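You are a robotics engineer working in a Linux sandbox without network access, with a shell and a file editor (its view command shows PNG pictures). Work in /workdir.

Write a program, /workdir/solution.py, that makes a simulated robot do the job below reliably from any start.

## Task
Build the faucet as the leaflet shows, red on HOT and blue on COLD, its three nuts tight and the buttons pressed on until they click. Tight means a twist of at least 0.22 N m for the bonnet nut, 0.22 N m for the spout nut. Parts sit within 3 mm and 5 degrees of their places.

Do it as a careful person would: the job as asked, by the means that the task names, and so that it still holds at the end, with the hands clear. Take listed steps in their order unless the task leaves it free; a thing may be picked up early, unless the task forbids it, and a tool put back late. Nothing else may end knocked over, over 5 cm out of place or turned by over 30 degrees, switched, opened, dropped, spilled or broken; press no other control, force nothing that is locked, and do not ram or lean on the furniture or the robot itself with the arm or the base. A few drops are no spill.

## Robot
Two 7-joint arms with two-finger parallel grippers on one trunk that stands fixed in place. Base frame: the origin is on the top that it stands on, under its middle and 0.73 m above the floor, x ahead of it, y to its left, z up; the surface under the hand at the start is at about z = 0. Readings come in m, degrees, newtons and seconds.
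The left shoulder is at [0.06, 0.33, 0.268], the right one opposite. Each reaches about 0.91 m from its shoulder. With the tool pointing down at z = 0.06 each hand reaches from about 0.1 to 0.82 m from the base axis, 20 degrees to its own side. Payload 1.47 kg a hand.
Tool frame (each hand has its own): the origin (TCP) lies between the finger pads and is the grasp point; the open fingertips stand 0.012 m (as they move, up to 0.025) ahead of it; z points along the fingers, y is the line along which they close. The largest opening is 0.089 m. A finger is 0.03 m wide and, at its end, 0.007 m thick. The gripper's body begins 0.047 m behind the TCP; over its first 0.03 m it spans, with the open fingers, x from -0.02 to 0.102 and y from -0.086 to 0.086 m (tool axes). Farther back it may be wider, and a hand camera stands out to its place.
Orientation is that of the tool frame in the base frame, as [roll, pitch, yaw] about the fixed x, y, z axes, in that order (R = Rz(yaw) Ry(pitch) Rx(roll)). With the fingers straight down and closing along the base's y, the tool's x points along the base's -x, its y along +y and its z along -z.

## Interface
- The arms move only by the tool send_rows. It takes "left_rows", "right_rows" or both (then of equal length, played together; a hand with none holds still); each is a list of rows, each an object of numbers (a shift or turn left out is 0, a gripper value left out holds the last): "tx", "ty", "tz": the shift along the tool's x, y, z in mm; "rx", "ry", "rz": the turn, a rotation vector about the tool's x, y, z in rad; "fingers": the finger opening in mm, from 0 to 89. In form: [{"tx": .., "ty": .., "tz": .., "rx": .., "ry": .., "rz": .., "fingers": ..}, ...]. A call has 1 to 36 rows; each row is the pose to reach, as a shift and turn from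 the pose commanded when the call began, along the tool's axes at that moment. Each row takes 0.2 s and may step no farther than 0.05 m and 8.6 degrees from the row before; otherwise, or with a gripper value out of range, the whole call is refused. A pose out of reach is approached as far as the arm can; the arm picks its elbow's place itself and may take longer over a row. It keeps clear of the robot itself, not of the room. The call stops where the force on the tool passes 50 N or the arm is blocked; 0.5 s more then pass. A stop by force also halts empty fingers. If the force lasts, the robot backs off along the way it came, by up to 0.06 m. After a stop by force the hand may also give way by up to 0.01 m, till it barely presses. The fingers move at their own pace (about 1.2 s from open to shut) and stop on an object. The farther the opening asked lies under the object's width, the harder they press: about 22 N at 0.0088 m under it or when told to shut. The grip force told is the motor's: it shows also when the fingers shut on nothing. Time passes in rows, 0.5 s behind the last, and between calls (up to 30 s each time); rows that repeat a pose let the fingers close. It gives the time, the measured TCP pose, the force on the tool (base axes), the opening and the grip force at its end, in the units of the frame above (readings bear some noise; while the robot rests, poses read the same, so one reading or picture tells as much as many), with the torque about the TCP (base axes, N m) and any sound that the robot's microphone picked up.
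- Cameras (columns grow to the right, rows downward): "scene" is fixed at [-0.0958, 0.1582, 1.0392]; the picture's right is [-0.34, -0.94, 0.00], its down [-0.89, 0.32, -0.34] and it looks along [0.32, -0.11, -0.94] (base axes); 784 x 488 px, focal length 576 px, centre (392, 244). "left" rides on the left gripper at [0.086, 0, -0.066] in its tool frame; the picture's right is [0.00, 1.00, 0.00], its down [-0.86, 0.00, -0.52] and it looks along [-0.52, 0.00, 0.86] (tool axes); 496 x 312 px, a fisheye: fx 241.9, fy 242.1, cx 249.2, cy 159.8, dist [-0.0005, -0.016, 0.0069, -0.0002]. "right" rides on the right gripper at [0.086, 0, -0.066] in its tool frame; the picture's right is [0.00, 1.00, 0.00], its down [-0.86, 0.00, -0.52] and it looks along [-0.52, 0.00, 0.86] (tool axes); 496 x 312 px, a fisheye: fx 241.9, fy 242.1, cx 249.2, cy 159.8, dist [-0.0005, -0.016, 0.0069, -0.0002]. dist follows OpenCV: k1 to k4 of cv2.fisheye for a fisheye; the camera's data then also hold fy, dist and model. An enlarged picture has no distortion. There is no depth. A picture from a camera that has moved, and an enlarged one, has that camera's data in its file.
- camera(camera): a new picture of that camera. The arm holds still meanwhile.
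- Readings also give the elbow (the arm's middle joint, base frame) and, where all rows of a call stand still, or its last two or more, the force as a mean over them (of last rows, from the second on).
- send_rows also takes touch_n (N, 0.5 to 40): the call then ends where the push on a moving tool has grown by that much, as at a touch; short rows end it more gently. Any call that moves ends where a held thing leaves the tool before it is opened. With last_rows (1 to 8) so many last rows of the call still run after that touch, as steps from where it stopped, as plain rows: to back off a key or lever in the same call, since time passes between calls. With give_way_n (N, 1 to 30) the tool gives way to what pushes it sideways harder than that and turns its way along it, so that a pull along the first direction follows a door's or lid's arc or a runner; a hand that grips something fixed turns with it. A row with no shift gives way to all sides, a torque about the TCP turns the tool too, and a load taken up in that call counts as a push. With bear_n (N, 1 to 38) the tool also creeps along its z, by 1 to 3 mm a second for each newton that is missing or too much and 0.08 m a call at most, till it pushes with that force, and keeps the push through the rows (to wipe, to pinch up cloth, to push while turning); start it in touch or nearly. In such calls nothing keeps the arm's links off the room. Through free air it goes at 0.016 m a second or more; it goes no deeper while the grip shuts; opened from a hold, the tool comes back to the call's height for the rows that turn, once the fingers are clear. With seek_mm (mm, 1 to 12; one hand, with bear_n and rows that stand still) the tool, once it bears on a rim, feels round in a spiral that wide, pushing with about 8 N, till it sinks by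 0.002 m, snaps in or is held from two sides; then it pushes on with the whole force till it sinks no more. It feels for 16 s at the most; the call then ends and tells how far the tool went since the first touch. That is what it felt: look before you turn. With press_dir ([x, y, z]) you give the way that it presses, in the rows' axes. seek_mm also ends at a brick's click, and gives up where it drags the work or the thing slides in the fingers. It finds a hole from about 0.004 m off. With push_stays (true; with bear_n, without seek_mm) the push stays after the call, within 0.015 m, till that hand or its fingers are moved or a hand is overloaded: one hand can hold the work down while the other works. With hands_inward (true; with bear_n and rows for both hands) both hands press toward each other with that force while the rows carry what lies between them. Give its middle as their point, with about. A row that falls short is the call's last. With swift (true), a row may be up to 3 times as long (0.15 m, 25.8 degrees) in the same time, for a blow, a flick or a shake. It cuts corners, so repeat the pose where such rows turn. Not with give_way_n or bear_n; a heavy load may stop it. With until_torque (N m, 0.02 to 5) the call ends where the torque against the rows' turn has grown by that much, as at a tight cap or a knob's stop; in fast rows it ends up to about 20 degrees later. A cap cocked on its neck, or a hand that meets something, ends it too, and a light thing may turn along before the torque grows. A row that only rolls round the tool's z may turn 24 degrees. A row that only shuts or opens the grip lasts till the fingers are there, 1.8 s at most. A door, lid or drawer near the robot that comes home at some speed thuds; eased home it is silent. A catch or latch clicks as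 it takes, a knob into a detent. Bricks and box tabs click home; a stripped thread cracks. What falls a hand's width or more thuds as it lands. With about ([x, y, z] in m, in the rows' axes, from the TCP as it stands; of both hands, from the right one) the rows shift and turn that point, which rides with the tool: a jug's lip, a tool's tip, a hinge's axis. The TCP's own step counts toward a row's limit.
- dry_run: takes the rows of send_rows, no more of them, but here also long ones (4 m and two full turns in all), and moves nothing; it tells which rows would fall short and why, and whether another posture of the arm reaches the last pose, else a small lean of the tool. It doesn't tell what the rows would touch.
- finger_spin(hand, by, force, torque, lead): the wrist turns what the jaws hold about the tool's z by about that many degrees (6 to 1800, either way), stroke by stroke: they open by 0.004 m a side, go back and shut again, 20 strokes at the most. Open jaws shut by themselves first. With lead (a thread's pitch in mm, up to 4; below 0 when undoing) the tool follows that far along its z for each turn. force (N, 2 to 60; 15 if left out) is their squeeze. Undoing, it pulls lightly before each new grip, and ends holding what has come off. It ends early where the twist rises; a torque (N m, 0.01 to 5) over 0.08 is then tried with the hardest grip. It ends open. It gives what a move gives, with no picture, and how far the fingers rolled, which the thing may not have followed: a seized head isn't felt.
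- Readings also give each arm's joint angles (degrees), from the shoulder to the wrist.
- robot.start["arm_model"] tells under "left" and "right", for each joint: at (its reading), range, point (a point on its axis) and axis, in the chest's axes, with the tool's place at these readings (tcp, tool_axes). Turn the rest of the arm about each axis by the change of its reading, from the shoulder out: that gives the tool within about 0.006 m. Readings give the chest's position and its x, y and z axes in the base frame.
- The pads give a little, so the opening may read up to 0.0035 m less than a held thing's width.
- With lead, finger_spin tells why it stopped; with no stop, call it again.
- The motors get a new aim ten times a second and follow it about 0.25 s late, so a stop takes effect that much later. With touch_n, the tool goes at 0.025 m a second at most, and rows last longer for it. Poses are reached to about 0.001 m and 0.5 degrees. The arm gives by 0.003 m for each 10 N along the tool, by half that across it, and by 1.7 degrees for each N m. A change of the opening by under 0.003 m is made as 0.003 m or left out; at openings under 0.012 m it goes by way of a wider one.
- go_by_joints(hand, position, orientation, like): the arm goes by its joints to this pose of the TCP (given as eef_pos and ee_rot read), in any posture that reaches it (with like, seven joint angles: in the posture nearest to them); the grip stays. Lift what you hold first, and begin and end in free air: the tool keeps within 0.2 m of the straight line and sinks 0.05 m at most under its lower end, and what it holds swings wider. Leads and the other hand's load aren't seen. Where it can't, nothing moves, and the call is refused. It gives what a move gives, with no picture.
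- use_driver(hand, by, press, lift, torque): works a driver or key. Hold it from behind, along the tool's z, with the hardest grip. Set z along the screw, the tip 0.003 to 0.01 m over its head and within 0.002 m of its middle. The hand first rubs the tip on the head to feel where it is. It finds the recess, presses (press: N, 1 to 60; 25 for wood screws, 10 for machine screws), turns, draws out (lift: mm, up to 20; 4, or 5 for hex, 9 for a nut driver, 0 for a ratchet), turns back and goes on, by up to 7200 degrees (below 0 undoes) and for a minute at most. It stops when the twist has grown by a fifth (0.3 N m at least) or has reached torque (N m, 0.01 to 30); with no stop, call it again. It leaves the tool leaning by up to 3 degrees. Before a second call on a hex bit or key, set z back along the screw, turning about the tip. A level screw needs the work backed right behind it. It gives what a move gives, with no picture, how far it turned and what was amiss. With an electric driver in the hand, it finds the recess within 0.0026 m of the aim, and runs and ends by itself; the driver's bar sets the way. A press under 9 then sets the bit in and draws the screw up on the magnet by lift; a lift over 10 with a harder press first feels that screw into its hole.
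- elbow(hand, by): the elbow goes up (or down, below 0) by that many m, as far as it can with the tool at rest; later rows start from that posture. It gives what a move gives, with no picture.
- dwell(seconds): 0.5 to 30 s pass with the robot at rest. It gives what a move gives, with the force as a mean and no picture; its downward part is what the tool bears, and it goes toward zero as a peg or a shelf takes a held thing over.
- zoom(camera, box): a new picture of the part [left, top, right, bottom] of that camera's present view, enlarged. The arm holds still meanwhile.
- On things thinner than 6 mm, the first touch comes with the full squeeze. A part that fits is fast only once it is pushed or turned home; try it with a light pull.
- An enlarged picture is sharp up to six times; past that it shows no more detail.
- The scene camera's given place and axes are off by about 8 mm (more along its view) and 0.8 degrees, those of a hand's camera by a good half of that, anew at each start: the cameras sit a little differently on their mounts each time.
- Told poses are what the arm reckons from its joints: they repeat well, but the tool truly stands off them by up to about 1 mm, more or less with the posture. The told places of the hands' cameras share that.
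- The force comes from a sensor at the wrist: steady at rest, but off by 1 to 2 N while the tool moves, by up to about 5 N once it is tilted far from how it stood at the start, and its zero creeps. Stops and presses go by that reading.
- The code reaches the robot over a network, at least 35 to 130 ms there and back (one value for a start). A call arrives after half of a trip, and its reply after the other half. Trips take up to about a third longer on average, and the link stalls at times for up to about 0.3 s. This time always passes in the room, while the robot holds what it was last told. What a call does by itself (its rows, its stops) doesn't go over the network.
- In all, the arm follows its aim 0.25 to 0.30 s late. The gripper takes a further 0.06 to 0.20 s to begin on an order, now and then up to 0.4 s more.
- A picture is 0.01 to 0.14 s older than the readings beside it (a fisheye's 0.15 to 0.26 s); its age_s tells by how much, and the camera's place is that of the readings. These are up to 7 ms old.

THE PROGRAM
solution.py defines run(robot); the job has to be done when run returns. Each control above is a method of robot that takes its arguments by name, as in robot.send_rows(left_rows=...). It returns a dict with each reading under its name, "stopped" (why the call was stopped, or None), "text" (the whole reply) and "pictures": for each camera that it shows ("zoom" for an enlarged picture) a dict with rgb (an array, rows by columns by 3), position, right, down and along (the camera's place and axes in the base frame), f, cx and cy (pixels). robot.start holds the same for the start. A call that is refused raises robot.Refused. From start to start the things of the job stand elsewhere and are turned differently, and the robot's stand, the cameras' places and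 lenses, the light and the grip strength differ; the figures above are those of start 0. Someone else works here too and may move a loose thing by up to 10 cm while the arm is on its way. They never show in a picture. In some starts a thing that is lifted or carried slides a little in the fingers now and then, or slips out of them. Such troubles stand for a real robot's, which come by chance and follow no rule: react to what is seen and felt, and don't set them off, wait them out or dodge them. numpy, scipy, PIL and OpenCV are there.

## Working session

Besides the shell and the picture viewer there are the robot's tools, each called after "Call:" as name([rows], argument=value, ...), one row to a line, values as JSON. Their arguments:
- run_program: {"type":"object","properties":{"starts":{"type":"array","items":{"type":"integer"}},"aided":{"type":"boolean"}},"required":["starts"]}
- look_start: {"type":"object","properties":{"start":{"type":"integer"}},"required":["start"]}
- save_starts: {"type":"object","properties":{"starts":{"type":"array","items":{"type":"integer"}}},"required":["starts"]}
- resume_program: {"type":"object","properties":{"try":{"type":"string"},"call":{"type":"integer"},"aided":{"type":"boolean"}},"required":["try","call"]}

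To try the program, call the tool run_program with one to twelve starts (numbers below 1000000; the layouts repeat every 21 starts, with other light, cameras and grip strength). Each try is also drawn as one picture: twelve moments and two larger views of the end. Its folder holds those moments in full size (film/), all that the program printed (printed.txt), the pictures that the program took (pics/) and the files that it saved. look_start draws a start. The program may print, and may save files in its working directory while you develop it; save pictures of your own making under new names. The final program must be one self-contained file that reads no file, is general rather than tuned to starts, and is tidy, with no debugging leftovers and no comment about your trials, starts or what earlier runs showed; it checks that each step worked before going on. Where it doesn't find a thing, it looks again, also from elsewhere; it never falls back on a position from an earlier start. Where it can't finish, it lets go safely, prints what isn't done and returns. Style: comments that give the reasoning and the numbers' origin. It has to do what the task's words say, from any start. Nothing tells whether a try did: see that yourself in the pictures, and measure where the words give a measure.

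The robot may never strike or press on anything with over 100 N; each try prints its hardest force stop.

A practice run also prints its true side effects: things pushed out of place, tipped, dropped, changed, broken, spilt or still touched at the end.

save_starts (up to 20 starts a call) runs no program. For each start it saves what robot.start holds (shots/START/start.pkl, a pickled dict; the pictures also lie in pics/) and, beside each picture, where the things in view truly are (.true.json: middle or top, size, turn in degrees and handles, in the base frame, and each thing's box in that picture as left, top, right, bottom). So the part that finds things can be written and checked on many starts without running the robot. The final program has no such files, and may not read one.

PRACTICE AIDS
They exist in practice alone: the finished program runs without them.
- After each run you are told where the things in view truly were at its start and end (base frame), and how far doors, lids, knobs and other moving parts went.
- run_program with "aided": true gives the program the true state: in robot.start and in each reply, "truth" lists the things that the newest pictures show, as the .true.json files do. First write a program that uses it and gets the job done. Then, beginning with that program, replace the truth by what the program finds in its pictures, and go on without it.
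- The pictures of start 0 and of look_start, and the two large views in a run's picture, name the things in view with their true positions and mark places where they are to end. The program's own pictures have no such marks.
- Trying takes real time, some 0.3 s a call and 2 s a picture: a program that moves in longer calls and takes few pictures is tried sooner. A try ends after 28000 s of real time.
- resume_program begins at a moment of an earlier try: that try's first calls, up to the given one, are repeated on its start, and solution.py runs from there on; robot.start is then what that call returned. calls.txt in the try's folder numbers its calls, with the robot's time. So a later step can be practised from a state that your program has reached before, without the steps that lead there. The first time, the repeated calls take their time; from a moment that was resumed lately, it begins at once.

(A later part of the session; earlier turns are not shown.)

```bash
cd /workdir; cat src/00_head.py src/10_vision.py src/20_kit.py
```

```text
"""Builds the two-handle faucet in the order of its leaflet.

Lengths are in mm and angles in degrees, unless a name or comment says otherwise.
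"""
from collections import namedtuple
from copy import copy
from functools import lru_cache
from itertools import compress, islice, product

import cv2
import numpy as np
from scipy import ndimage
from scipy.linalg import block_diag
from scipy.optimize import least_squares
from scipy.spatial.transform import Rotation

UP = np.array([0.0, 0.0, 1.0])


class Trouble(Exception):
    """A step did not work out; the text says what was seen or felt."""


def unit(v):
    return v / np.linalg.norm(v, axis=-1, keepdims=True)


def wrap(angle, period=360.0):
    return (angle + period / 2) % period - period / 2


def heading(angle):
    a = np.radians(angle)
    return np.stack([np.cos(a), np.sin(a), 0 * a], -1)


def bearing(v):
    return np.degrees(np.arctan2(v[..., 1], v[..., 0]))


def flat(v):
    """Horizontal length of a vector."""
    return np.hypot(v[..., 0], v[..., 1])


def at_height(point, z):
    return np.array([point[0], point[1], z], float)


def turn(rotvec):
    return cv2.Rodrigues(np.array(rotvec, float))[0]


def yawed(angle):
    return turn(np.radians(angle) * UP)


def angle_between(a, b):
    return np.degrees(np.arccos(np.clip(a @ b, -1, 1)))


def sight_lines(points, eye, steps):
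    """For each point, the points that many mm nearer to the eye."""
    return points[:, None] + steps[:, None] * unit(eye - points)[:, None]


def frame_around(axis):
    """Columns: two directions across the axis, then the axis."""
    first = unit(np.cross([0.0, 1.0, 0.0] if abs(axis[1]) < 0.9 else [1.0, 0.0, 0.0], axis))
    return np.column_stack([first, np.cross(axis, first), axis])


# ---------------------------------------------------------------- pictures and outline fits

WOOD = np.array([160.0, 125.0, 83.0])  # the table's usual colour, by which each camera is balanced


class View:
    """An enlarged (distortion-free) picture, corrected for its camera's mount and colour cast."""

    def __init__(self, picture, mount, gains):
        u, _, vt = np.linalg.svd([picture["right"], picture["down"], picture["along"]])
        self.told = u @ vt, 1000 * np.array(picture["position"])
        self.rgb = picture["rgb"]
        self.f = picture["f"]
        self.centre = np.array([picture["cx"], picture["cy"]]) - 0.5  # as an array index
        self.fields = {}
        self.correct(mount, gains)

    def correct(self, mount, gains):
        self.axes, self.eye = mounted(self.told, mount)
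        self.gains = gains

    def project(self, points):
        q = (points - self.eye) @ self.axes.T
        return q[..., :2] / np.maximum(q[..., 2:], 1.0) * self.f + self.centre

    def ray(self, pixel):
        return unit(np.append((pixel - self.centre) / self.f, 1.0) @ self.axes)

    def px_per_mm(self, point):
        return self.f / max((point - self.eye) @ self.axes[2], 1.0)

    def inside(self, pixels, border=2):
        size = np.array(self.rgb.shape[1::-1])
        return np.all((pixels >= border) & (pixels < size - 1 - border), axis=-1)

    def trace(self, points, tangents):
        """Pixels of outline points, and the outline's normal at each."""
        pixels = self.project(points)
        along = unit(self.project(points + 0.1 * tangents) - pixels + 1e-12)
        return pixels, np.stack([along[..., 1], -along[..., 0]], -1)

    def colours(self, points):
        pixels = self.project(points)
        return sample(self.rgb, pixels)[self.inside(pixels)] if len(points) else np.zeros((0, 3))

    def share(self, colour, points):
        """The share of the points that show this colour. The limits lie about halfway from the
        wood's colour to each paint's."""
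        raw = self.colours(points)
        r, g, b = (raw * self.gains).T
        glare = raw[:, 0] > 240  # red saturates first, so that brass turns pale yellow
        grey = (g > 0.72 * r) & (g < 1.15 * r) & (b > np.where(r < 85, 0.6, 0.67) * r) & (b < 1.15 * g)
        match = {"red": (g < 0.6 * r) & (b > 0.45 * g) & (b < 1.3 * g), "blue": (b > r) & (g > 0.75 * r) & (b > g),
                 "black": grey & (r < 85), "white": grey & (r > 100), "chrome": grey,
                 "brass": (b < np.where(glare, 0.85, 0.57) * g) & (g > 0.66 * r) & (g < 1.15 * r)}[colour]
        return match.sum() / max(len(points), 1)

    def fine_edges(self):
        if "fine" not in self.fields:
            gx, gy = gradients(self.rgb, 1.1)
            self.fields["fine"] = gx, gy, edge_field(gx, gy, 0.015)
        return self.fields["fine"]

    def coarse_edges(self, point, cell):
        """The edge field in cells of about that many mm at the point, and its scale."""
        scale = min(1.0, 2.0 ** (round(-2 * np.log2(cell * self.px_per_mm(point))) / 2))
        if scale not in self.fields:
            small = cv2.resize(self.rgb, None, fx=scale, fy=scale, interpolation=cv2.INTER_AREA)
            self.fields[scale] = edge_field(*gradients(small, 0.8), 0.04)
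        return self.fields[scale], scale

    def busy(self, point, radius, cell):
        """Whether there are clear edges near the point, which bare wood does not have."""
        field, scale = self.coarse_edges(point, cell)
        half = int(radius * self.px_per_mm(point) * scale)
        left, top = np.maximum(self.project(point) * scale - half, 0).astype(int)
        return np.sum(flat(field[top:top + 2 * half, left:left + 2 * half]) > 0.6) > 25

    def news(self, before):
        """The pixels that show something that an earlier view from about the same place did not."""
        size = self.rgb.shape[1::-1]
        corners = np.float32([[0, 0], [1, 0], [1, 1], [0, 1]]) * size
        rays = np.array([self.ray(corner) for corner in corners])
        on_table = self.eye - rays * self.eye[2] / rays[:, 2:]
        warp = cv2.getPerspectiveTransform(np.float32(before.project(on_table)), np.float32(corners))
        old = cv2.warpPerspective(before.rgb, warp, size, borderMode=cv2.BORDER_REPLICATE)
        new, old = (cv2.GaussianBlur(np.log(np.float32(rgb) + 20), (0, 0), 1.0) for rgb in (self.rgb, old))
        # The arms' shadows differ, but they are wide and soft, and dim all colours alike.
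        shade = cv2.medianBlur(np.uint8(np.clip(128 + 100 * (new - old).mean(2), 0, 255)), 81)
        new -= (shade[..., None] - 128.0) / 100
        near = np.ones((7, 7))  # the two views may be 3 px apart
        differs = np.maximum(new - cv2.dilate(old, near), cv2.erode(old, near) - new).max(2) > 0.15
        # Where a thing was taken away, the picture differs too, but has no clear edges.
        edges = flat(edge_field(*gradients(self.rgb, 1.0), 0.08)) > 0.3
        return np.uint8(differs) & cv2.dilate(np.uint8(edges), near)


def mounted(told, mount):
    """Camera axes and place; mount is a shift and a rotation vector in the camera's axes."""
    axes, eye = told
    return turn(mount[3:]).T @ axes, eye + mount[:3] @ axes


def sample(image, pixels):
    grid = np.float32(pixels).reshape(-1, pixels.shape[-2], 2)
    values = cv2.remap(image, grid, None, cv2.INTER_LINEAR, borderMode=cv2.BORDER_REPLICATE)
    return values.reshape(pixels.shape[:-1] + image.shape[2:])


def gradients(rgb, blur):
    """Gradients of log colour, so that an edge counts alike in shade and in glare."""
    image = cv2.GaussianBlur(np.log(np.float32(rgb) + 20), (0, 0), blur)
    return cv2.Sobel(image, -1, 1, 0) / 8, cv2.Sobel(image, -1, 0, 1) / 8


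def edge_field(gx, gy, floor):
    """Cosine and sine of twice the edge direction, fading out below the floor's contrast.

    Summed along an outline this gives near 1 for true edges and near 0 for clutter, whichever
    side is brighter. That matters for chrome, whose look changes with every viewpoint."""
    xx, yy, xy = (gx * gx).sum(-1), (gy * gy).sum(-1), (gx * gy).sum(-1)
    return np.stack([xx - yy, 2 * xy], -1) / (xx + yy + floor ** 2)[..., None]


def doubled(normals):
    x, y = normals[..., 0], normals[..., 1]
    return np.stack([x * x - y * y, 2 * x * y], -1)


def votes(normals):
    """What each point of an outline counts, 1 on average. No direction counts for much over a third,
    so that a few long lines in the background do not pass for a part."""
    sectors = np.int32(bearing(normals) // 30) % 6
    weights = 1 / np.maximum(np.bincount(sectors)[sectors], len(normals) / 3)
    return weights / weights.mean()


class Shape:
    """A turned piece: its half section as (radius, height over the foot), and the corners of
    that section that show as sharp rims."""

    GRID = 10  # cells per mm of the section's raster
    SIGHT = np.r_[np.arange(0.5, 4, 0.3), np.arange(4, 70, 1.0)]  # steps along a line of sight

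    def __init__(self, section, rims=()):
        section = np.array(section, float)
        self.radius, self.height = section.max(0)
        self.bottom = section[:, 1].min()
        cells = np.int32((section - [0, self.bottom]) * self.GRID)
        self.solid = np.zeros(cells.max(0)[::-1] + 1, np.uint8)
        cv2.fillPoly(self.solid, [cells], 1)
        self.rims, self.tangents = np.zeros((2, 0, 3))
        for radius, z in section[list(rims)]:
            angles = np.linspace(0, 360, int(np.clip(5 * radius, 32, 80)), endpoint=False)
            self.rims = np.vstack([self.rims, radius * heading(angles) + z * UP])
            self.tangents = np.vstack([self.tangents, heading(angles + 90)])
        stretches = list(zip(section, np.roll(section, -1, 0)))
        # The section runs over the top outward, so a falling upright stretch is an outer wall.
        self.walls = [(a[0], b[1], a[1]) for a, b in stretches if a[0] == b[0] and a[1] - b[1] > 3.5]
        around = heading(np.arange(0, 360, 20.0))
        self.skin = np.vstack([radius * around + z * UP for a, b in stretches if np.hypot(*(b - a)) > 2.5
                               for radius, z in np.linspace(a, b, int(np.hypot(*(b - a)) / 50) * 3 + 3)[1:-1] if radius])

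    def silhouettes(self, eye):
        """Points along the outer walls where the line of sight grazes them."""
        lines = [np.zeros((0, 3))]
        for radius, low, high in self.walls:
            if flat(eye) > 1.5 * radius:
                heights = np.linspace(low + 1, high - 1, int(np.clip((high - low) * 0.8, 3, 30)))
                for side in (-1, 1):
                    angle = bearing(eye) + side * np.degrees(np.arccos(radius / flat(eye)))
                    lines.append((radius + 0.01) * heading(angle) + heights[:, None] * UP)
        return np.vstack(lines)

    def shows(self, points, eye):
        """Which points the piece itself does not hide from the eye."""
        sight = sight_lines(points, eye, self.SIGHT)
        cells = [(sight[..., 2] - self.bottom) * self.GRID, flat(sight) * self.GRID + 1.5]
        return ~ndimage.map_coordinates(self.solid, cells, order=0).any(1)


class Model:
    """A rigid thing: turned pieces, each as (shape, foot, axis), and straight edges (from, to).
    If it has an underside, those edges show from below instead."""

    def __init__(self, *pieces, edges=(), underside=()):
        def sampled(lines):
            return [(points, 0 * points + unit(b - a)) for a, b in np.array(lines, float).reshape(-1, 2, 3)
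                    for points in [np.linspace(a, b, int(np.linalg.norm(b - a) / 2.5))]]

        self.pieces = [(shape, np.array(foot, float), frame_around(unit(np.array(axis, float))))
                       for shape, foot, axis in pieces]
        self.edges, self.underside = sampled(edges), sampled(underside or edges)

    @classmethod
    def turned(cls, section, rims):
        return cls((Shape(section, rims), (0, 0, 0), UP))

    def hub(self):
        """Its first piece, which is round about its axis."""
        return Model((self.pieces[0][0], (0, 0, 0), UP))

    def limbs(self):
        """All but its first piece."""
        limbs = copy(self)
        limbs.pieces = self.pieces[1:]
        return limbs

    def in_sight(self, foot, frame, eye):
        for shape, place, axes in self.pieces:
            place, axes = foot + frame @ place, frame @ axes
            yield shape, place, axes, (eye - place) @ axes

    def outline(self, foot, frame, eye):
        """Points and tangents of the edges that show from the eye."""
        edges = self.edges if (eye - foot) @ frame[:, 2] > 0 else self.underside
        lines = [(foot + points @ frame.T, tangents @ frame.T) for points, tangents in edges]
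        for shape, place, axes, own_eye in self.in_sight(foot, frame, eye):
            walls = shape.silhouettes(own_eye)
            points, tangents = np.vstack([shape.rims, walls]), np.vstack([shape.tangents, 0 * walls + UP])
            seen = shape.shows(points, own_eye)
            lines.append((place + points[seen] @ axes.T, tangents[seen] @ axes.T))
        return [np.vstack(column) for column in zip(*lines)]

    def surface(self, foot, frame, eye):
        """Points on the faces that show from the eye."""
        return np.vstack([place + shape.skin[shape.shows(shape.skin, own_eye)] @ axes.T
                          for shape, place, axes, own_eye in self.in_sight(foot, frame, eye)])


# foot is a model's origin, and the columns of frame are its axes. A score near 1 means that the
# picture has an edge all along the outline; chance gives less than 0.3.
Fit = namedtuple("Fit", "score foot frame")
LEVEL = np.eye(3)
ON_ITS_PLANE, ANYWHERE = np.diag([20.0, 20.0, 0.3]), np.diag([20.0, 20.0, 20.0])


def by_score(fit):
    return fit.score


def ranked(fits):
    return sorted(fits, key=by_score, reverse=True)


def best_shift(view, points, tangents, reach, cell):
    """The shift in pixels, up to reach mm, that lays an outline best on the edges, and its score."""
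    middle = points.mean(0)
    field, scale = view.coarse_edges(middle, cell)
    pixels, normals = view.trace(points, tangents)
    span = int(min(reach * view.px_per_mm(middle) * scale, 300)) + 1
    near = view.inside(pixels, -span / scale)
    if not near.any():
        return np.zeros(2), 0.0
    cells = np.round((pixels[near] + 0.5) * scale - 0.5).astype(int)
    corner, size = cells.min(0), np.ptp(cells, axis=0) + 1
    kernel = np.zeros((size[1], size[0], 2), np.float32)
    np.add.at(kernel, tuple((cells - corner).T[::-1]), (votes(normals)[:, None] * doubled(normals))[near])
    patch = cv2.warpAffine(field, np.column_stack([np.eye(2), span - corner]), (size + 2 * span).tolist())
    _, total, _, place = cv2.minMaxLoc(cv2.matchTemplate(patch, kernel, cv2.TM_CCORR))
    return (np.array(place) - span) / scale, total / len(points)


def shift_onto(view, points, tangents, reach, cell, slack=ON_ITS_PLANE, start=0.0):
    """best_shift as a move in space: of all moves that look the same, the one the slack favours."""
    middle = points.mean(0)
    shift, score = best_shift(view, points, tangents, reach, cell)
    ray, stiffness = view.ray(view.project(middle) + shift), np.linalg.inv(slack)
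< truncated lines 341-399 >
...)]
        step = np.zeros(len(prior))
        for _ in range(4):
            weight = found / (1 + ((offsets - jacobian @ step) / spread) ** 2)
            step = np.linalg.solve(jacobian.T * weight @ jacobian + prior.T @ prior,
                                   jacobian.T @ (weight * offsets) + pull)
        tip = turn(np.radians(step[3:] @ np.reshape(turns, (-1, 3))))
        foot, frame = middle + tip @ (foot - middle) + step[:3], tip @ frame
    return Fit(float(np.mean(scores)), foot, frame)


def try_stances(view, model, stances, spot, reach, cell):
    """A model's best match around a spot in each stance: a frame, and the foot's place over the spot."""
    return [Fit(score, spot + offset + move, frame) for frame, offset in stances
            for move, score in [shift_onto(view, *model.outline(spot + offset, frame, view.eye), reach, cell)]]


def scan(views, model, stances, spots, reach, cell=0.8):
    """The best match of any stance, for each spot and view."""
    matches = []
    frame, offset = stances[0]
    middles = spots + np.median(model.outline(offset, frame, 1000 * UP)[0][:, 2]) * UP
    for view in views:
        near = view.inside(view.project(middles), -reach * view.px_per_mm(middles[0]) / 2)
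        matches += [(max(try_stances(view, model, stances, spot, reach, cell), key=by_score), view)
                    for spot, middle in zip(spots[near], middles[near]) if view.busy(middle, reach + 10, cell)]
    return matches


def distinct(matches, apart, count):
    """The best matches that lie apart from one another."""
    kept = []
    for match in sorted(matches, key=lambda match: -match[0].score):
        if len(kept) < count and all(flat(match[0].foot - other[0].foot) > apart for other in kept):
            kept.append(match)
    return kept


def support(views, model, fit, reach, cell=0.8, hidden=None):
    """A fit's score over all the views, each of which may show but a part of the thing."""
    shares, total = 0.0, 0.0
    for view in views:
        points, tangents = model.outline(fit.foot, fit.frame, view.eye)
        inside = view.inside(view.project(points))
        seen = inside & ~hidden(points, view.eye) if hidden else inside
        if seen.sum() > 25:
            shares += inside.mean()
            total += seen.mean() * best_shift(view, points[seen], tangents[seen], reach, cell)[1]
    return total / max(shares, 1.0)


def climb(rate, fit, pivot, axes, step):
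    """Turns a fit about a point and about axes of its own for as long as that rates better."""
    fit = fit._replace(score=rate(fit))
    point = fit.foot + fit.frame @ pivot
    while step > 2:
        frames = [fit.frame @ turn(np.radians(angle) * axis) for axis in axes for angle in (-step, step)]
        best = max((Fit(rate(Fit(0, foot, frame)), foot, frame) for frame in frames for foot in [point - frame @ pivot]),
                   key=by_score)
        fit, step = (best, step) if best.score > fit.score + 0.003 else (fit, step / 2)
    return fit


def grid(xs, ys, spacing):
    """Spots on the table that cover those ranges."""
    x, y = np.meshgrid(*[np.arange(low, high + spacing / 2, spacing) for low, high in (xs, ys)])
    return np.column_stack([x.ravel(), y.ravel(), 0 * x.ravel()])


# ---------------------------------------------------------------- the kit

# All sections were measured by fitting circles to enlarged pictures from several sides. The posts'
# heights count from their tops.
SIDE_POST = Shape([(10.25, -20), (10.25, -1.45), (11.55, 0), (13.75, 0), (15, -1.4), (15, -20)], (1, 2, 3, 4))
CENTRE_POST = Shape([(6.72, -20), (6.72, -1.65), (8.2, 0), (12.5, 0), (14.05, -1.8), (14.05, -20)], (1, 2, 3, 4))
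POST_SPACING = 102.0
POST_TOP = {1: 109.2, 0: 125.0, -1: 109.2}  # left, centre and right
POST = {side: Model((SIDE_POST if side else CENTRE_POST, (0, 0, 0), UP)) for side in POST_TOP}
BODY = Model(*[(SIDE_POST if side else CENTRE_POST, (0, side * POST_SPACING, top - POST_TOP[0]), UP)
               for side, top in POST_TOP.items()])


def rectangle(x, y, z, corner=0):
    """Its four sides, each stopping short of a rounded corner."""
    return [((corner - x, side * y, z), (x - corner, side * y, z)) for side in (-1, 1)] \
        + [((side * x, corner - y, z), (side * x, y - corner, z)) for side in (-1, 1)]


PLATE_HOLE, PLATE_END_HOLE = (Shape([(r + 1.2, 10.2), (r, 11.4), (r, 13.2), (r + 0.8, 14), (26, 14), (25, 10.2)], range(4))
                              for r in (14.6, 15.5))
PLATE = Model((PLATE_HOLE, (0, 0, 0), UP), *[(PLATE_END_HOLE, (x, 0, 0), UP) for x in (-POST_SPACING, POST_SPACING)],
              edges=rectangle(129, 27, 13, 13), underside=rectangle(128.5, 26.5, 0.5, 13) + rectangle(121, 18.8, 0))

SPOUT_HUB = Shape([(15.9, 0), (14.5, 1.4), (14.5, 30.2), (15.2, 31), (18.6, 31), (19.4, 29.8), (19.4, 0)], range(7))
SPOUT_ROOT, SPOUT_RISE = 6.3, 0.437  # its tube points at a spot that far up the hub's axis, and has this slope
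SPOUT_TUBE = unit(np.array([1.0, 0.0, SPOUT_RISE]))
NOZZLE = Shape([(0, 14), (11.5, 14), (11.5, 0), (0, 0)], (1, 2))
# The tube is 9 in radius, but what it mirrors makes clearer edges all across it.
SPOUT = Model((SPOUT_HUB, (0, 0, 0), UP), (NOZZLE, (174.5, 0, 42), UP),
              *[(Shape([(0, 180), (r, 180), (r, 28), (0, 28)]), (0, 0, SPOUT_ROOT), SPOUT_TUBE) for r in (1.5, 4, 6.5, 9)])

HANDLE_HUB = Shape([(6.2, 0), (4.6, 1.5), (4.6, 15.4), (4.9, 16), (9.3, 16), (10.5, 14.4), (10.5, 1), (9.8, 0)],
                   (0, 1, 3, 4, 5, 7))
HANDLE_ARM = Shape([(0, 28), (3.3, 28), (4.8, 26.5), (4.8, 22.5), (3.6, 20), (3.6, 12), (0, 12)], (1,))
HANDLE = Model((HANDLE_HUB, (0, 0, 0), UP), *[(HANDLE_ARM, (0, 0, 9), heading(a)) for a in (0.0, 90.0, 180.0, 270.0)])

DIVERTER = Model.turned([(0, 34), (5.2, 34), (6.2, 32.9), (6.2, 27.3), (6.2, 26.1), (6.2, 7.2), (6.2, 6), (6.2, 1.6),
                         (4.6, 0), (0, 0)], range(1, 9))
SEAL = Model.turned([(4.9, 0), (4.4, 0.7), (4.4, 13.3), (4.9, 14), (8.4, 14), (9.5, 12.6), (9.5, 1.4), (8.4, 0)],
                    (0, 3, 4, 5, 6, 7))
RING = Model.turned([(15.3, 0), (14.3, 1), (14.3, 7), (15.3, 8), (19.35, 8), (20, 7.3), (20, 0.7), (19.35, 0)], range(8))
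CARTRIDGE = Model.turned([(0, 64), (3.2, 64), (4.3, 62.5), (4.3, 31), (6.6, 31), (7.5, 30), (7.5, 25.5), (12.3, 25.5),
                          (13, 24.7), (13, 22), (9.7, 22), (9.7, 1.6), (8.1, 0), (0, 0)], (1, 4, 5, 7, 8, 9, 11, 12))
BONNET_NUT = Model.turned([(16.5, 0), (15.2, 1.3), (15.2, 13), (8.1, 13), (8.1, 17), (18.4, 17), (19, 16), (19, 0)],
                          (0, 1, 3, 4, 6, 7))
SHROUD = Model.turned([(21.8, 0), (20.3, 1.5), (20.3, 46), (5.2, 46), (5.2, 50), (14, 48.6), (22.3, 45.8), (24, 43),
                       (24, 0)], (0, 1, 4, 6, 8))
SPOUT_NUT = Model.turned([(15.7, 0), (14.3, 1.4), (14.3, 16), (0, 16), (0, 22), (10, 21.5), (16.9, 20.3), (18.3, 18.4),
                          (18.3, 0)], (0, 1, 6, 7, 8))
BUTTON = Model.turned([(5.8, 0), (4.6, 1.2), (4.6, 8), (0, 8), (0, 12), (7, 12), (8.5, 9.8), (8.5, 0)], (0, 1, 5, 6, 7))

# The leaflet stands behind the faucet and leans back by 28 degrees.
LEAFLET_WIDTH, LEAFLET_TOP = 430.0, 270.0
LEAFLET_RISE = np.array([np.tan(np.radians(28)), 0.0, 1.0])  # per mm of height


def leaflet_model(ends, sides, height):
    """The leaflet's foot line between two values of y, and its rising edges at those of sides."""
    return Model(edges=[[(0, y, 0) for y in ends]] + [[(0, y, 0), (0, y, 0) + height * LEAFLET_RISE] for y in sides])


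# hull: upright cylinders (x, z, radius, height) that contain the part
# period: the turn after which it looks the same, or 0 if it is round
# tips: how far over its foot the fingertips stay, clear of what it goes into
# share: how much of its length a hand covers that passes it on to the other hand
# widths: between the jaws, at its top and at its foot
# entry, stop, seat: the foot's height where it meets what it goes on, where the hand can lower it
#     no further, and where it ends up; all found by touch
Kind = namedtuple("Kind", "model colour hull period tips share widths entry stop seat")
KINDS = {
    "plate": Kind(PLATE, "chrome", [(x, 0, 28, 14) for x in np.linspace(-104, 104, 9)], 180,
                  5, 6, (54, 54), 125, 63, 63),
    "diverter": Kind(DIVERTER, "white", [(0, 0, 6.5, 34)], 0, 22, 14, (12.4, 12.4), 125, 103, 99),
    "seal": Kind(SEAL, "black", [(0, 0, 9.5, 14)], 0, 7, 6, (19, 19), 109.2, 102.2, 73),
    "ring": Kind(RING, "white", [(0, 0, 20, 8)], 0, 1.5, 6.5, (40, 40), 133, 77, 77),
    "cartridge": Kind(CARTRIDGE, None, [(0, 0, 9.7, 22), (0, 22, 13, 4), (0, 26, 4, 38)], 0,
                      38, 19, (8.5, 19.4), 109.2, 87, 87),
    "bonnet nut": Kind(BONNET_NUT, "brass", [(0, 0, 19.5, 17)], 0, 3, 13, (38.5, 38.5), 151, 108, 101.3),
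    "spout": Kind(SPOUT, "chrome", [(0, 0, 19.5, 31), (174.5, 42, 12, 41)]
                  + [(x, SPOUT_RISE * x - 4, 10, 21) for x in range(28, 160, 12)], 360, 29, 0, (18, 18), 133, 85, 85),
    "shroud": Kind(SHROUD, "chrome", [(0, 0, 24, 50)], 0, 20, 26, (48, 48), 151, 77, 77),
    "spout nut": Kind(SPOUT_NUT, "chrome", [(0, 0, 19, 22)], 0, 8, 14, (37.5, 37.5), 133, 124, 117),
    "handle": Kind(HANDLE, "chrome", [(0, 0, 28, 16)], 90, 2.5, 13, (42, 42), 151, 127, 127),
    "button": Kind(BUTTON, None, [(0, 0, 8.5, 12)], 0, 3, 5, (17, 17), 151, 143.5, 143.5),
}
TOP, FOOT = 0, 1  # the ends of a part
# How a part may be tipped about its x and y: on the bare table, and when it leans on something. The
# spout sinks onto its nozzle or lies on its side, and a cartridge lies on its foot and its flange.
RESTING = {"plate": [(0, 0), (180, 0)], "handle": [(0, 0), (180, 0)], "spout": [(0, 14), (96, 4), (-96, 4)],
           "cartridge": [(0, 0), (81, 0)], None: [(0, 0), (90, 0), (180, 0)]}
PROPPED = {"plate": [], "handle": [(20, 0), (14, 14), (160, 0), (113, 113)],
           "spout": [(0, 0), (0, 7), (45, 15), (-45, 15), (150, -20), (-150, -20)],
           "cartridge": [(tilt, 0) for tilt in (15, 32, 48, 65, 95, 110, 125)],
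           None: [(tilt, 0) for tilt in range(15, 180, 15) if tilt != 90]}


class Part:
    def __init__(self, kind_name, post="centre"):
        self.kind_name, self.kind, self.post = kind_name, KINDS[kind_name], post
        self.name = kind_name if post == "centre" else post + " " + kind_name
        self.colour = self.kind.colour or {"hot": "red", "cold": "blue"}[post]
        self.reversible = kind_name in ("seal", "ring")  # their two ends are alike
        self.radius = max(radius for _, _, radius, _ in self.kind.hull)
        self.height = max(z + height for x, z, _, height in self.kind.hull if abs(x) < 1)
        around = heading(np.arange(0, 360, 30.0))
        self.hull = np.vstack([[x, 0, z + rise] + radius * around  # points in its own axes
                               for x, z, radius, height in self.kind.hull for rise in (0, height)])
        self.centre = (self.hull.min(0) + self.hull.max(0)) / 2
        self.extent = np.linalg.norm(self.hull - self.centre, axis=1).max()
        self.cell = np.clip(self.extent / 45, 0.7, 1.5)  # of the edge field in which it is searched for
        self.foot = None  # the middle of its underside; None while it is held or missing
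        self.frame = LEVEL
        self.last_place = None
        self.failed_yaws = []  # of the grasps that did not get it
        self.found_at, self.seen_from = [], []
        self.on_post = self.done = False

    def lose(self, near):
        self.foot, self.last_place, self.on_post = None, near, False

    @property
    def axis(self):
        return self.frame[:, 2]

    @property
    def middle(self):
        return self.foot + self.frame @ self.centre

    @property
    def yaw(self):
        return bearing(self.frame[:, 0])

    @property
    def top(self):
        return max(top for _, _, top, *_ in self.prisms())

    def outline(self):
        return self.foot + self.hull @ self.frame.T

    def stance(self, frame):
        """The frame, and the foot's place when the part rests like that with its middle over a spot."""
        return frame, at_height(-frame @ self.centre, -(self.hull @ frame[2]).min())

    def settled(self, frame):
        """The nearest frame in which it stays on the bare table."""
        ups = [turn(np.radians([*tip, 0]))[2] for tip in RESTING.get(self.kind_name, RESTING[None])]
        if not self.kind.period:
            ups = [flat(up) * heading(bearing(frame[2])) + up[2] * UP for up in ups]
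        up = frame @ max(ups, key=lambda up: up @ frame[2])
        return turn(np.radians(angle_between(up, UP)) * heading(bearing(up) - 90)) @ frame

    def rests(self, frame, within=6):
        return bool(angle_between(self.settled(frame)[2], frame[2]) < within)

    def stances(self, propped):
        """The ways in which it may lie after a fall, so finely that its outline is within 2.5 mm of one."""
        stances = []
        for tips in (RESTING, PROPPED)[:1 + propped]:
            for tip in tips.get(self.kind_name, tips[None]):
                tipped = turn(np.radians([*tip, 0]))
                sweep = self.extent * (1 if self.kind.period else flat(tipped[:, 2]))
                period = 360 if flat(tipped[:, 2]) > 0.1 else self.kind.period
                yaws = np.linspace(0, period, int(np.radians(period) * sweep / 5) + 1, endpoint=False)
                stances += [self.stance(yawed(yaw) @ tipped) for yaw in yaws if tip[0] <= 90 or not self.reversible]
        return stances

    def painted(self, views, fit):
        """Discounts a fit that lacks the part's colour. Chrome mostly mirrors what is around it, except
        for the spout's tube, which has the grey of the ceiling all along."""
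        faces = [(view, self.kind.model.surface(fit.foot, fit.frame, view.eye)) for view in views]
        paint = sum(view.share(self.colour, points) for view, points in faces)
        shown = sum(view.inside(view.project(points)).mean() for view, points in faces)
        enough = 0.65 if self.kind_name == "spout" else 0.12 if self.colour == "chrome" else 0.3
        return fit._replace(score=fit.score * min(1.0, paint / max(shown, 0.7) / enough))

    def prisms(self):
        prisms = []
        for x, z, radius, height in self.kind.hull:
            middle = self.foot + self.frame @ [x, 0, z + height / 2]
            half = height / 2 * abs(self.axis[2]) + radius * flat(self.axis)
            prisms.append(prism(middle, middle[2] + half, radius, bearing(self.axis), height * flat(self.axis),
                                bottom=middle[2] - half))
        return prisms


def parts_in_order():
    """The leaflet's steps 2 to 8; the body of step 1 already stands on its stand."""
    def pair(kind_name):
        return [Part(kind_name, "hot"), Part(kind_name, "cold")]

    return [Part("plate"), Part("diverter"), *pair("seal"), *pair("cartridge"), Part("ring"), *pair("bonnet nut"),
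            Part("spout"), *pair("shroud"), Part("spout nut"), *pair("handle"), *pair("button")]
```

```bash
cd /workdir; cat src/30_room.py src/35_holds.py
```

```text
# ---------------------------------------------------------------- the hand and the room around it

DOWNWARD = np.diag([1.0, -1.0, -1.0])


class Pose(namedtuple("Pose", "tcp yaw lean roll", defaults=(0.0, 0.0))):
    """A tool pose, counted from straight down: yaw is the bearing of the camera's side, lean
    raises that side and roll tips the line of the jaws."""

    @classmethod
    def of(cls, tcp, axes):
        _, _, z, w = Rotation.from_matrix(DOWNWARD @ axes).as_quat()
        yaw = wrap(-2 * np.degrees(np.arctan2(z, w)))
        roll, lean, _ = Rotation.from_matrix(DOWNWARD @ yawed(-yaw) @ axes).as_rotvec(degrees=True)
        return cls(tcp, yaw, lean, roll)

    @property
    def axes(self):
        return yawed(self.yaw) @ DOWNWARD @ turn(np.radians([self.roll, self.lean, 0]))

    def moved(self, shift):
        return self._replace(tcp=self.tcp + shift)

    def at_height(self, z):
        return self._replace(tcp=at_height(self.tcp, z))

    def back(self, distance):
        return self.moved(-distance * self.axes[:, 2])

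    def hand(self, gap):
        return self.tcp + hand_points(gap) @ self.axes.T


CAMERA_PLACE = np.array([86.0, 0.0, -66.0])
CAMERA_AXES = np.array([[0, 1, 0], [-0.8567, 0, -0.5158], [-0.5158, 0, 0.8567]])


def fingertip(gap):
    """How far the tips stand ahead of the TCP: they swing on 55 mm links, from 12 mm when open."""
    return np.sqrt(55.0 ** 2 - (gap / 2 - 8.9) ** 2) - 30.0


def box_points(xs, ys, zs, spacing):
    """Points on the twelve edges of a box."""
    ticks = [np.linspace(a, b, int(abs(b - a) / spacing) + 2) for a, b in (xs, ys, zs)]
    grid = np.stack(np.meshgrid(*ticks), -1).reshape(-1, 3)
    ends = sum(np.isclose(grid[:, k], t[0]) * 1 + np.isclose(grid[:, k], t[-1]) for k, t in enumerate(ticks))
    return grid[ends >= 2]


def hand_boxes(gap):
    """The gripper as boxes (ranges of x, y and z in tool axes), measured in side views of it."""
    tip, half = fingertip(gap), gap / 2
    finger = np.array([[(-width, width), (half + inner, min(half + outer, 87)), (tip - far, tip - near)]
                       for width, inner, outer, near, far in ((15, 0, 7, 0, 10), (15, 0, 13, 11, 40), (14, 0, 20, 42, 47),
                                                              (14, 0, 28, 52, 58), (8, 33, 52, 59, 85))])
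    palm, drive, camera = [(-27, 27), (-50, 50), (-100, -45)], [(-57, -35), (-20, 20), (-125, -80)], \
        [(72, 107), (-18, 18), (-105, -60)]
    return np.vstack([finger, finger * [[1], [-1], [1]], [palm, drive, camera]])


@lru_cache(maxsize=200)
def hand_points(gap):
    """The outline of the gripper and of the wrist behind it, in tool axes."""
    wrist = [radius * heading(np.arange(0, 360, 20.0)) - depth * UP
             for radius, depth in ((42, 150), (52, 170), (48, 220), (48, 290))]
    return np.vstack([box_points(*box, 9 if box[2].max() > -45 else 18) for box in hand_boxes(gap)] + wrist)


def hand_distances(points, gap):
    """How far points in tool axes lie from the gripper; below zero they are inside it."""
    boxes = hand_boxes(gap)
    beyond = abs(points[..., None, :] - boxes.mean(2)) - np.ptp(boxes, axis=2) / 2
    return (np.linalg.norm(np.maximum(beyond, 0), axis=-1) + np.minimum(beyond.max(-1), 0)).min(-1)


def prism(centre, top, radius=0.0, yaw=0.0, length=0.0, width=0.0, bottom=-np.inf):
    """An upright obstacle: a box in plan, rounded off by the radius."""
    return [centre[0], centre[1], top, bottom, radius, *heading(yaw)[:2], length / 2, width / 2]


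def plan_distances(points, prisms):
    x, y, _, _, radius, cos, sin, along, across = np.reshape(prisms, (-1, 9)).T
    dx, dy = points[..., :1] - x, points[..., 1:2] - y
    u, v = abs(dx * cos + dy * sin) - along, abs(dy * cos - dx * sin) - across
    return np.hypot(np.maximum(u, 0), np.maximum(v, 0)) + np.minimum(np.maximum(u, v), 0) - radius


def tops(prisms):
    return np.reshape(prisms, (-1, 9))[:, 2]


def bottoms(prisms):
    return np.reshape(prisms, (-1, 9))[:, 3]


def distances(points, prisms):
    """Each point's distance from the nearest prism; below zero it is inside one."""
    z = points[..., 2:]
    return np.maximum(plan_distances(points, prisms), np.maximum(z - tops(prisms), bottoms(prisms) - z)).min(-1, initial=1000)


def clearance(points, prisms):
    return distances(points, prisms).min()


def roofed(points, prisms):
    """Whether anything is in the way above the points."""
    return np.any((plan_distances(points, prisms) < 2) & (points[..., 2:] < bottoms(prisms)))


def nearby(point, prisms, reach):
    return list(compress(prisms, plan_distances(point, prisms) < reach))


def rise_needed(points, prisms, margin):
    """How far the points must go up to pass over the prisms."""
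    over = plan_distances(points, prisms) < margin
    return np.where(over, tops(prisms) + margin - points[..., 2:], -np.inf).max()


# ---------------------------------------------------------------- ways to hold a part

MOST_LEAN = 41  # of a hand on the table or at a post, before its knuckles come down on what lies there


class Hold(namedtuple("Hold", "part foot frame width end spare")):
    """A part's pose in tool axes, the end that the jaws cover (None if the hold only serves to move
    the part), and how far the fingers could draw back and still hold it."""

    @classmethod
    def at(cls, part, axes, point, pad, width, end, spare):
        """From the tool's axes and a point, both in the part's own axes, and that point's place on
        the pads: (aside, back from the tips)."""
        return cls(part, [pad[0], 0, fingertip(width) - pad[1]] - point @ axes, axes.T, width, end, spare)

    @property
    def pitch(self):
        """The angle between the fingers and the part's axis, at the end that they cover."""
        return angle_between(self.frame[:, 2], UP if self.end == FOOT else -UP)

    @property
    def ready(self):
        """Whether the hand can fit the part as it holds it."""
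        return self.end == TOP and self.pitch < MOST_LEAN

    @property
    def awkward(self):
        """Whether the part had better be put down and taken anew. A seal creeps from under the corner of
        the pads, and then goes into its bore askew."""
        return self.end is None or self.part.kind_name == "seal" and self.ready and self.pitch > 28

    def tool(self, foot, frame):
        """The tool's pose with the part in that pose."""
        axes = frame @ self.frame.T
        return Pose.of(foot - axes @ self.foot, axes)

    def hull(self):
        return self.foot + self.part.hull @ self.frame.T

    def approach(self, pose):
        """Back from the tool's pose on the part, until the tips are 8 mm short of it."""
        points = self.hull()
        return pose.back(fingertip(self.width) + 8 - points[abs(points[:, 0]) < 30, 2].min())


def grip_angles(part):
    """Bearings of the camera's side around the part's axis at which the jaws find it square."""
    return {"plate": (0, 180), "handle": range(0, 360, 45)}.get(part.kind_name, range(0, 360, 15))


def end_hold(part, end, angle, pitch, cover=None):
    """A hold on one end: along the axis at pitch 0, and from the side at 90. The camera then is at
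    that end too, out of the other hand's way."""
    kind, sideways = part.kind, abs(pitch) > MOST_LEAN
    width = 56 if part.kind_name == "handle" and angle % 90 == 0 else kind.widths[end]  # on two knobs, not four
    cover = cover or (kind.share if sideways or end == FOOT else part.height - kind.tips)
    if sideways:  # the fingers' edge crosses the axis, and their tips go 10 mm past it
        cover -= 15 * abs(np.cos(np.radians(pitch)))
        pad, spare = (-15, 10), 7.5 if cover > 3.5 else -1
    else:  # a leaning hand takes the part near the low corner of its pads, which reaches deepest
        cover -= 5 * abs(np.sin(np.radians(pitch)))
        pad, spare = (np.clip(-pitch / 2, -8, 8), 0), cover - 3.5
    axes = (DOWNWARD if end == FOOT else LEVEL) @ Pose(None, angle, pitch).axes
    return Hold.at(part, axes, (cover if end == FOOT else part.height - cover) * UP, pad, width, end, spare)


def tube_hold(part, distance, pitch, end=TOP, roll=0, angle=180):
    """The spout swivels in the pads unless they are on its tube within 21 mm of its balance point,
    91 mm from the hub. For fitting, the hand comes from above with its camera over the hub."""
    axes = turn(np.radians(roll) * SPOUT_TUBE) @ Pose(None, angle, pitch).axes
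    return Hold.at(part, axes, SPOUT_ROOT * UP + distance * SPOUT_TUBE / SPOUT_TUBE[0], (0, 12), 18, end, 8)


def table_holds(part):
    """The holds that a hand from above may get on a part as it lies."""
    leans, down = range(-40, 41, 8), -UP @ part.frame
    if part.kind_name == "spout":  # from the side, the hand leaves room for the other one
        holds = [tube_hold(part, CAMERA_PLACE[0], lean) for lean in leans]
        holds += [tube_hold(part, 109, lean + 24, FOOT, roll, 0) for roll in (-105, -90, 90, 105) for lean in leans]
    else:
        holds = []
        for end, angle in product((TOP, FOOT), grip_angles(part)):
            x, y, z = end_hold(part, end, angle, 0).frame @ down
            plumb = np.degrees(np.arctan2(x, z)) * (z < 0.99)  # the pitch at which the hand is most upright
            holds += [end_hold(part, end, angle, plumb + lean) for lean in leans if -MOST_LEAN < plumb + lean < 100]
    return [hold for hold in holds
            if abs(hold.frame[1] @ down) < 0.45 and angle_between(hold.frame[2], down) < MOST_LEAN]


def makeshift_holds(part):
    """Holds that just get a part out of a tight spot, with the pads' very corner if need be: across
    it, or end to end if it lies. Each is given by the jaws' bearing, a point and the width there."""
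    if part.kind_name == "plate":
        return []
    if part.kind_name == "spout":
        holds = [tube_hold(part, distance, lean, None, roll, angle) for distance in (72, 91, 110)
                 for roll in range(0, 360, 12) for angle in (0, 180) for lean in range(-48, 49, 16)]
        return [hold for hold in holds if angle_between(hold.frame[2], -UP @ part.frame) < 55]
    level, top, widths = at_height(part.axis, 0), (part.height - 2) * UP, part.kind.widths
    if flat(level) < 0.2:
        end = TOP if part.axis[2] > 0 else FOOT
        grips = [(part.yaw + angle, 3 * UP if end == FOOT else top - UP, end_hold(part, end, angle, 0).width)
                 for angle in grip_angles(part)]
    else:
        across = (2 * UP, widths[FOOT]), (min(part.height / 2, 17) * UP, widths[FOOT]), (top, widths[TOP])
        grips = [(bearing(level) + side, point, width) for side in (90, -90) for point, width in across]
        if part.height * flat(level) + widths[FOOT] * abs(part.axis[2]) < part.height + 8:  # the jaws will level it
            grips += [(bearing(level) + side, part.centre + widths[TOP] / 4 * part.frame[2], part.height) for side in (0, 180)]
    holds = []
    for (jaws, point, width), lean in product(grips, range(-64, 65, 8)):
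        axes = part.frame.T @ Pose(None, jaws + 90, lean).axes
        holds += [Hold.at(part, axes, point, (aside, 10), width, None, 7.5) for aside in (-11, 0, 11) if aside * lean <= 0]
    return holds


def next_holds(hold):
    """The holds with which the other hand can take a part over: on its free end, and with the jaws
    crossed, so that each pair squares what the other cannot."""
    part = hold.part
    if part.kind_name == "spout":
        return [tube_hold(part, 72, lean) for lean in (-16, -24)]
    jaws = bearing(hold.frame[1] * [1, 1 if hold.end == FOOT else -1, 1])
    angles = grip_angles(part) if part.kind_name == "plate" else (round(jaws), round(jaws) + 180)
    return [end_hold(part, TOP if hold.end == FOOT else FOOT, angle, 0) for angle in angles]
```

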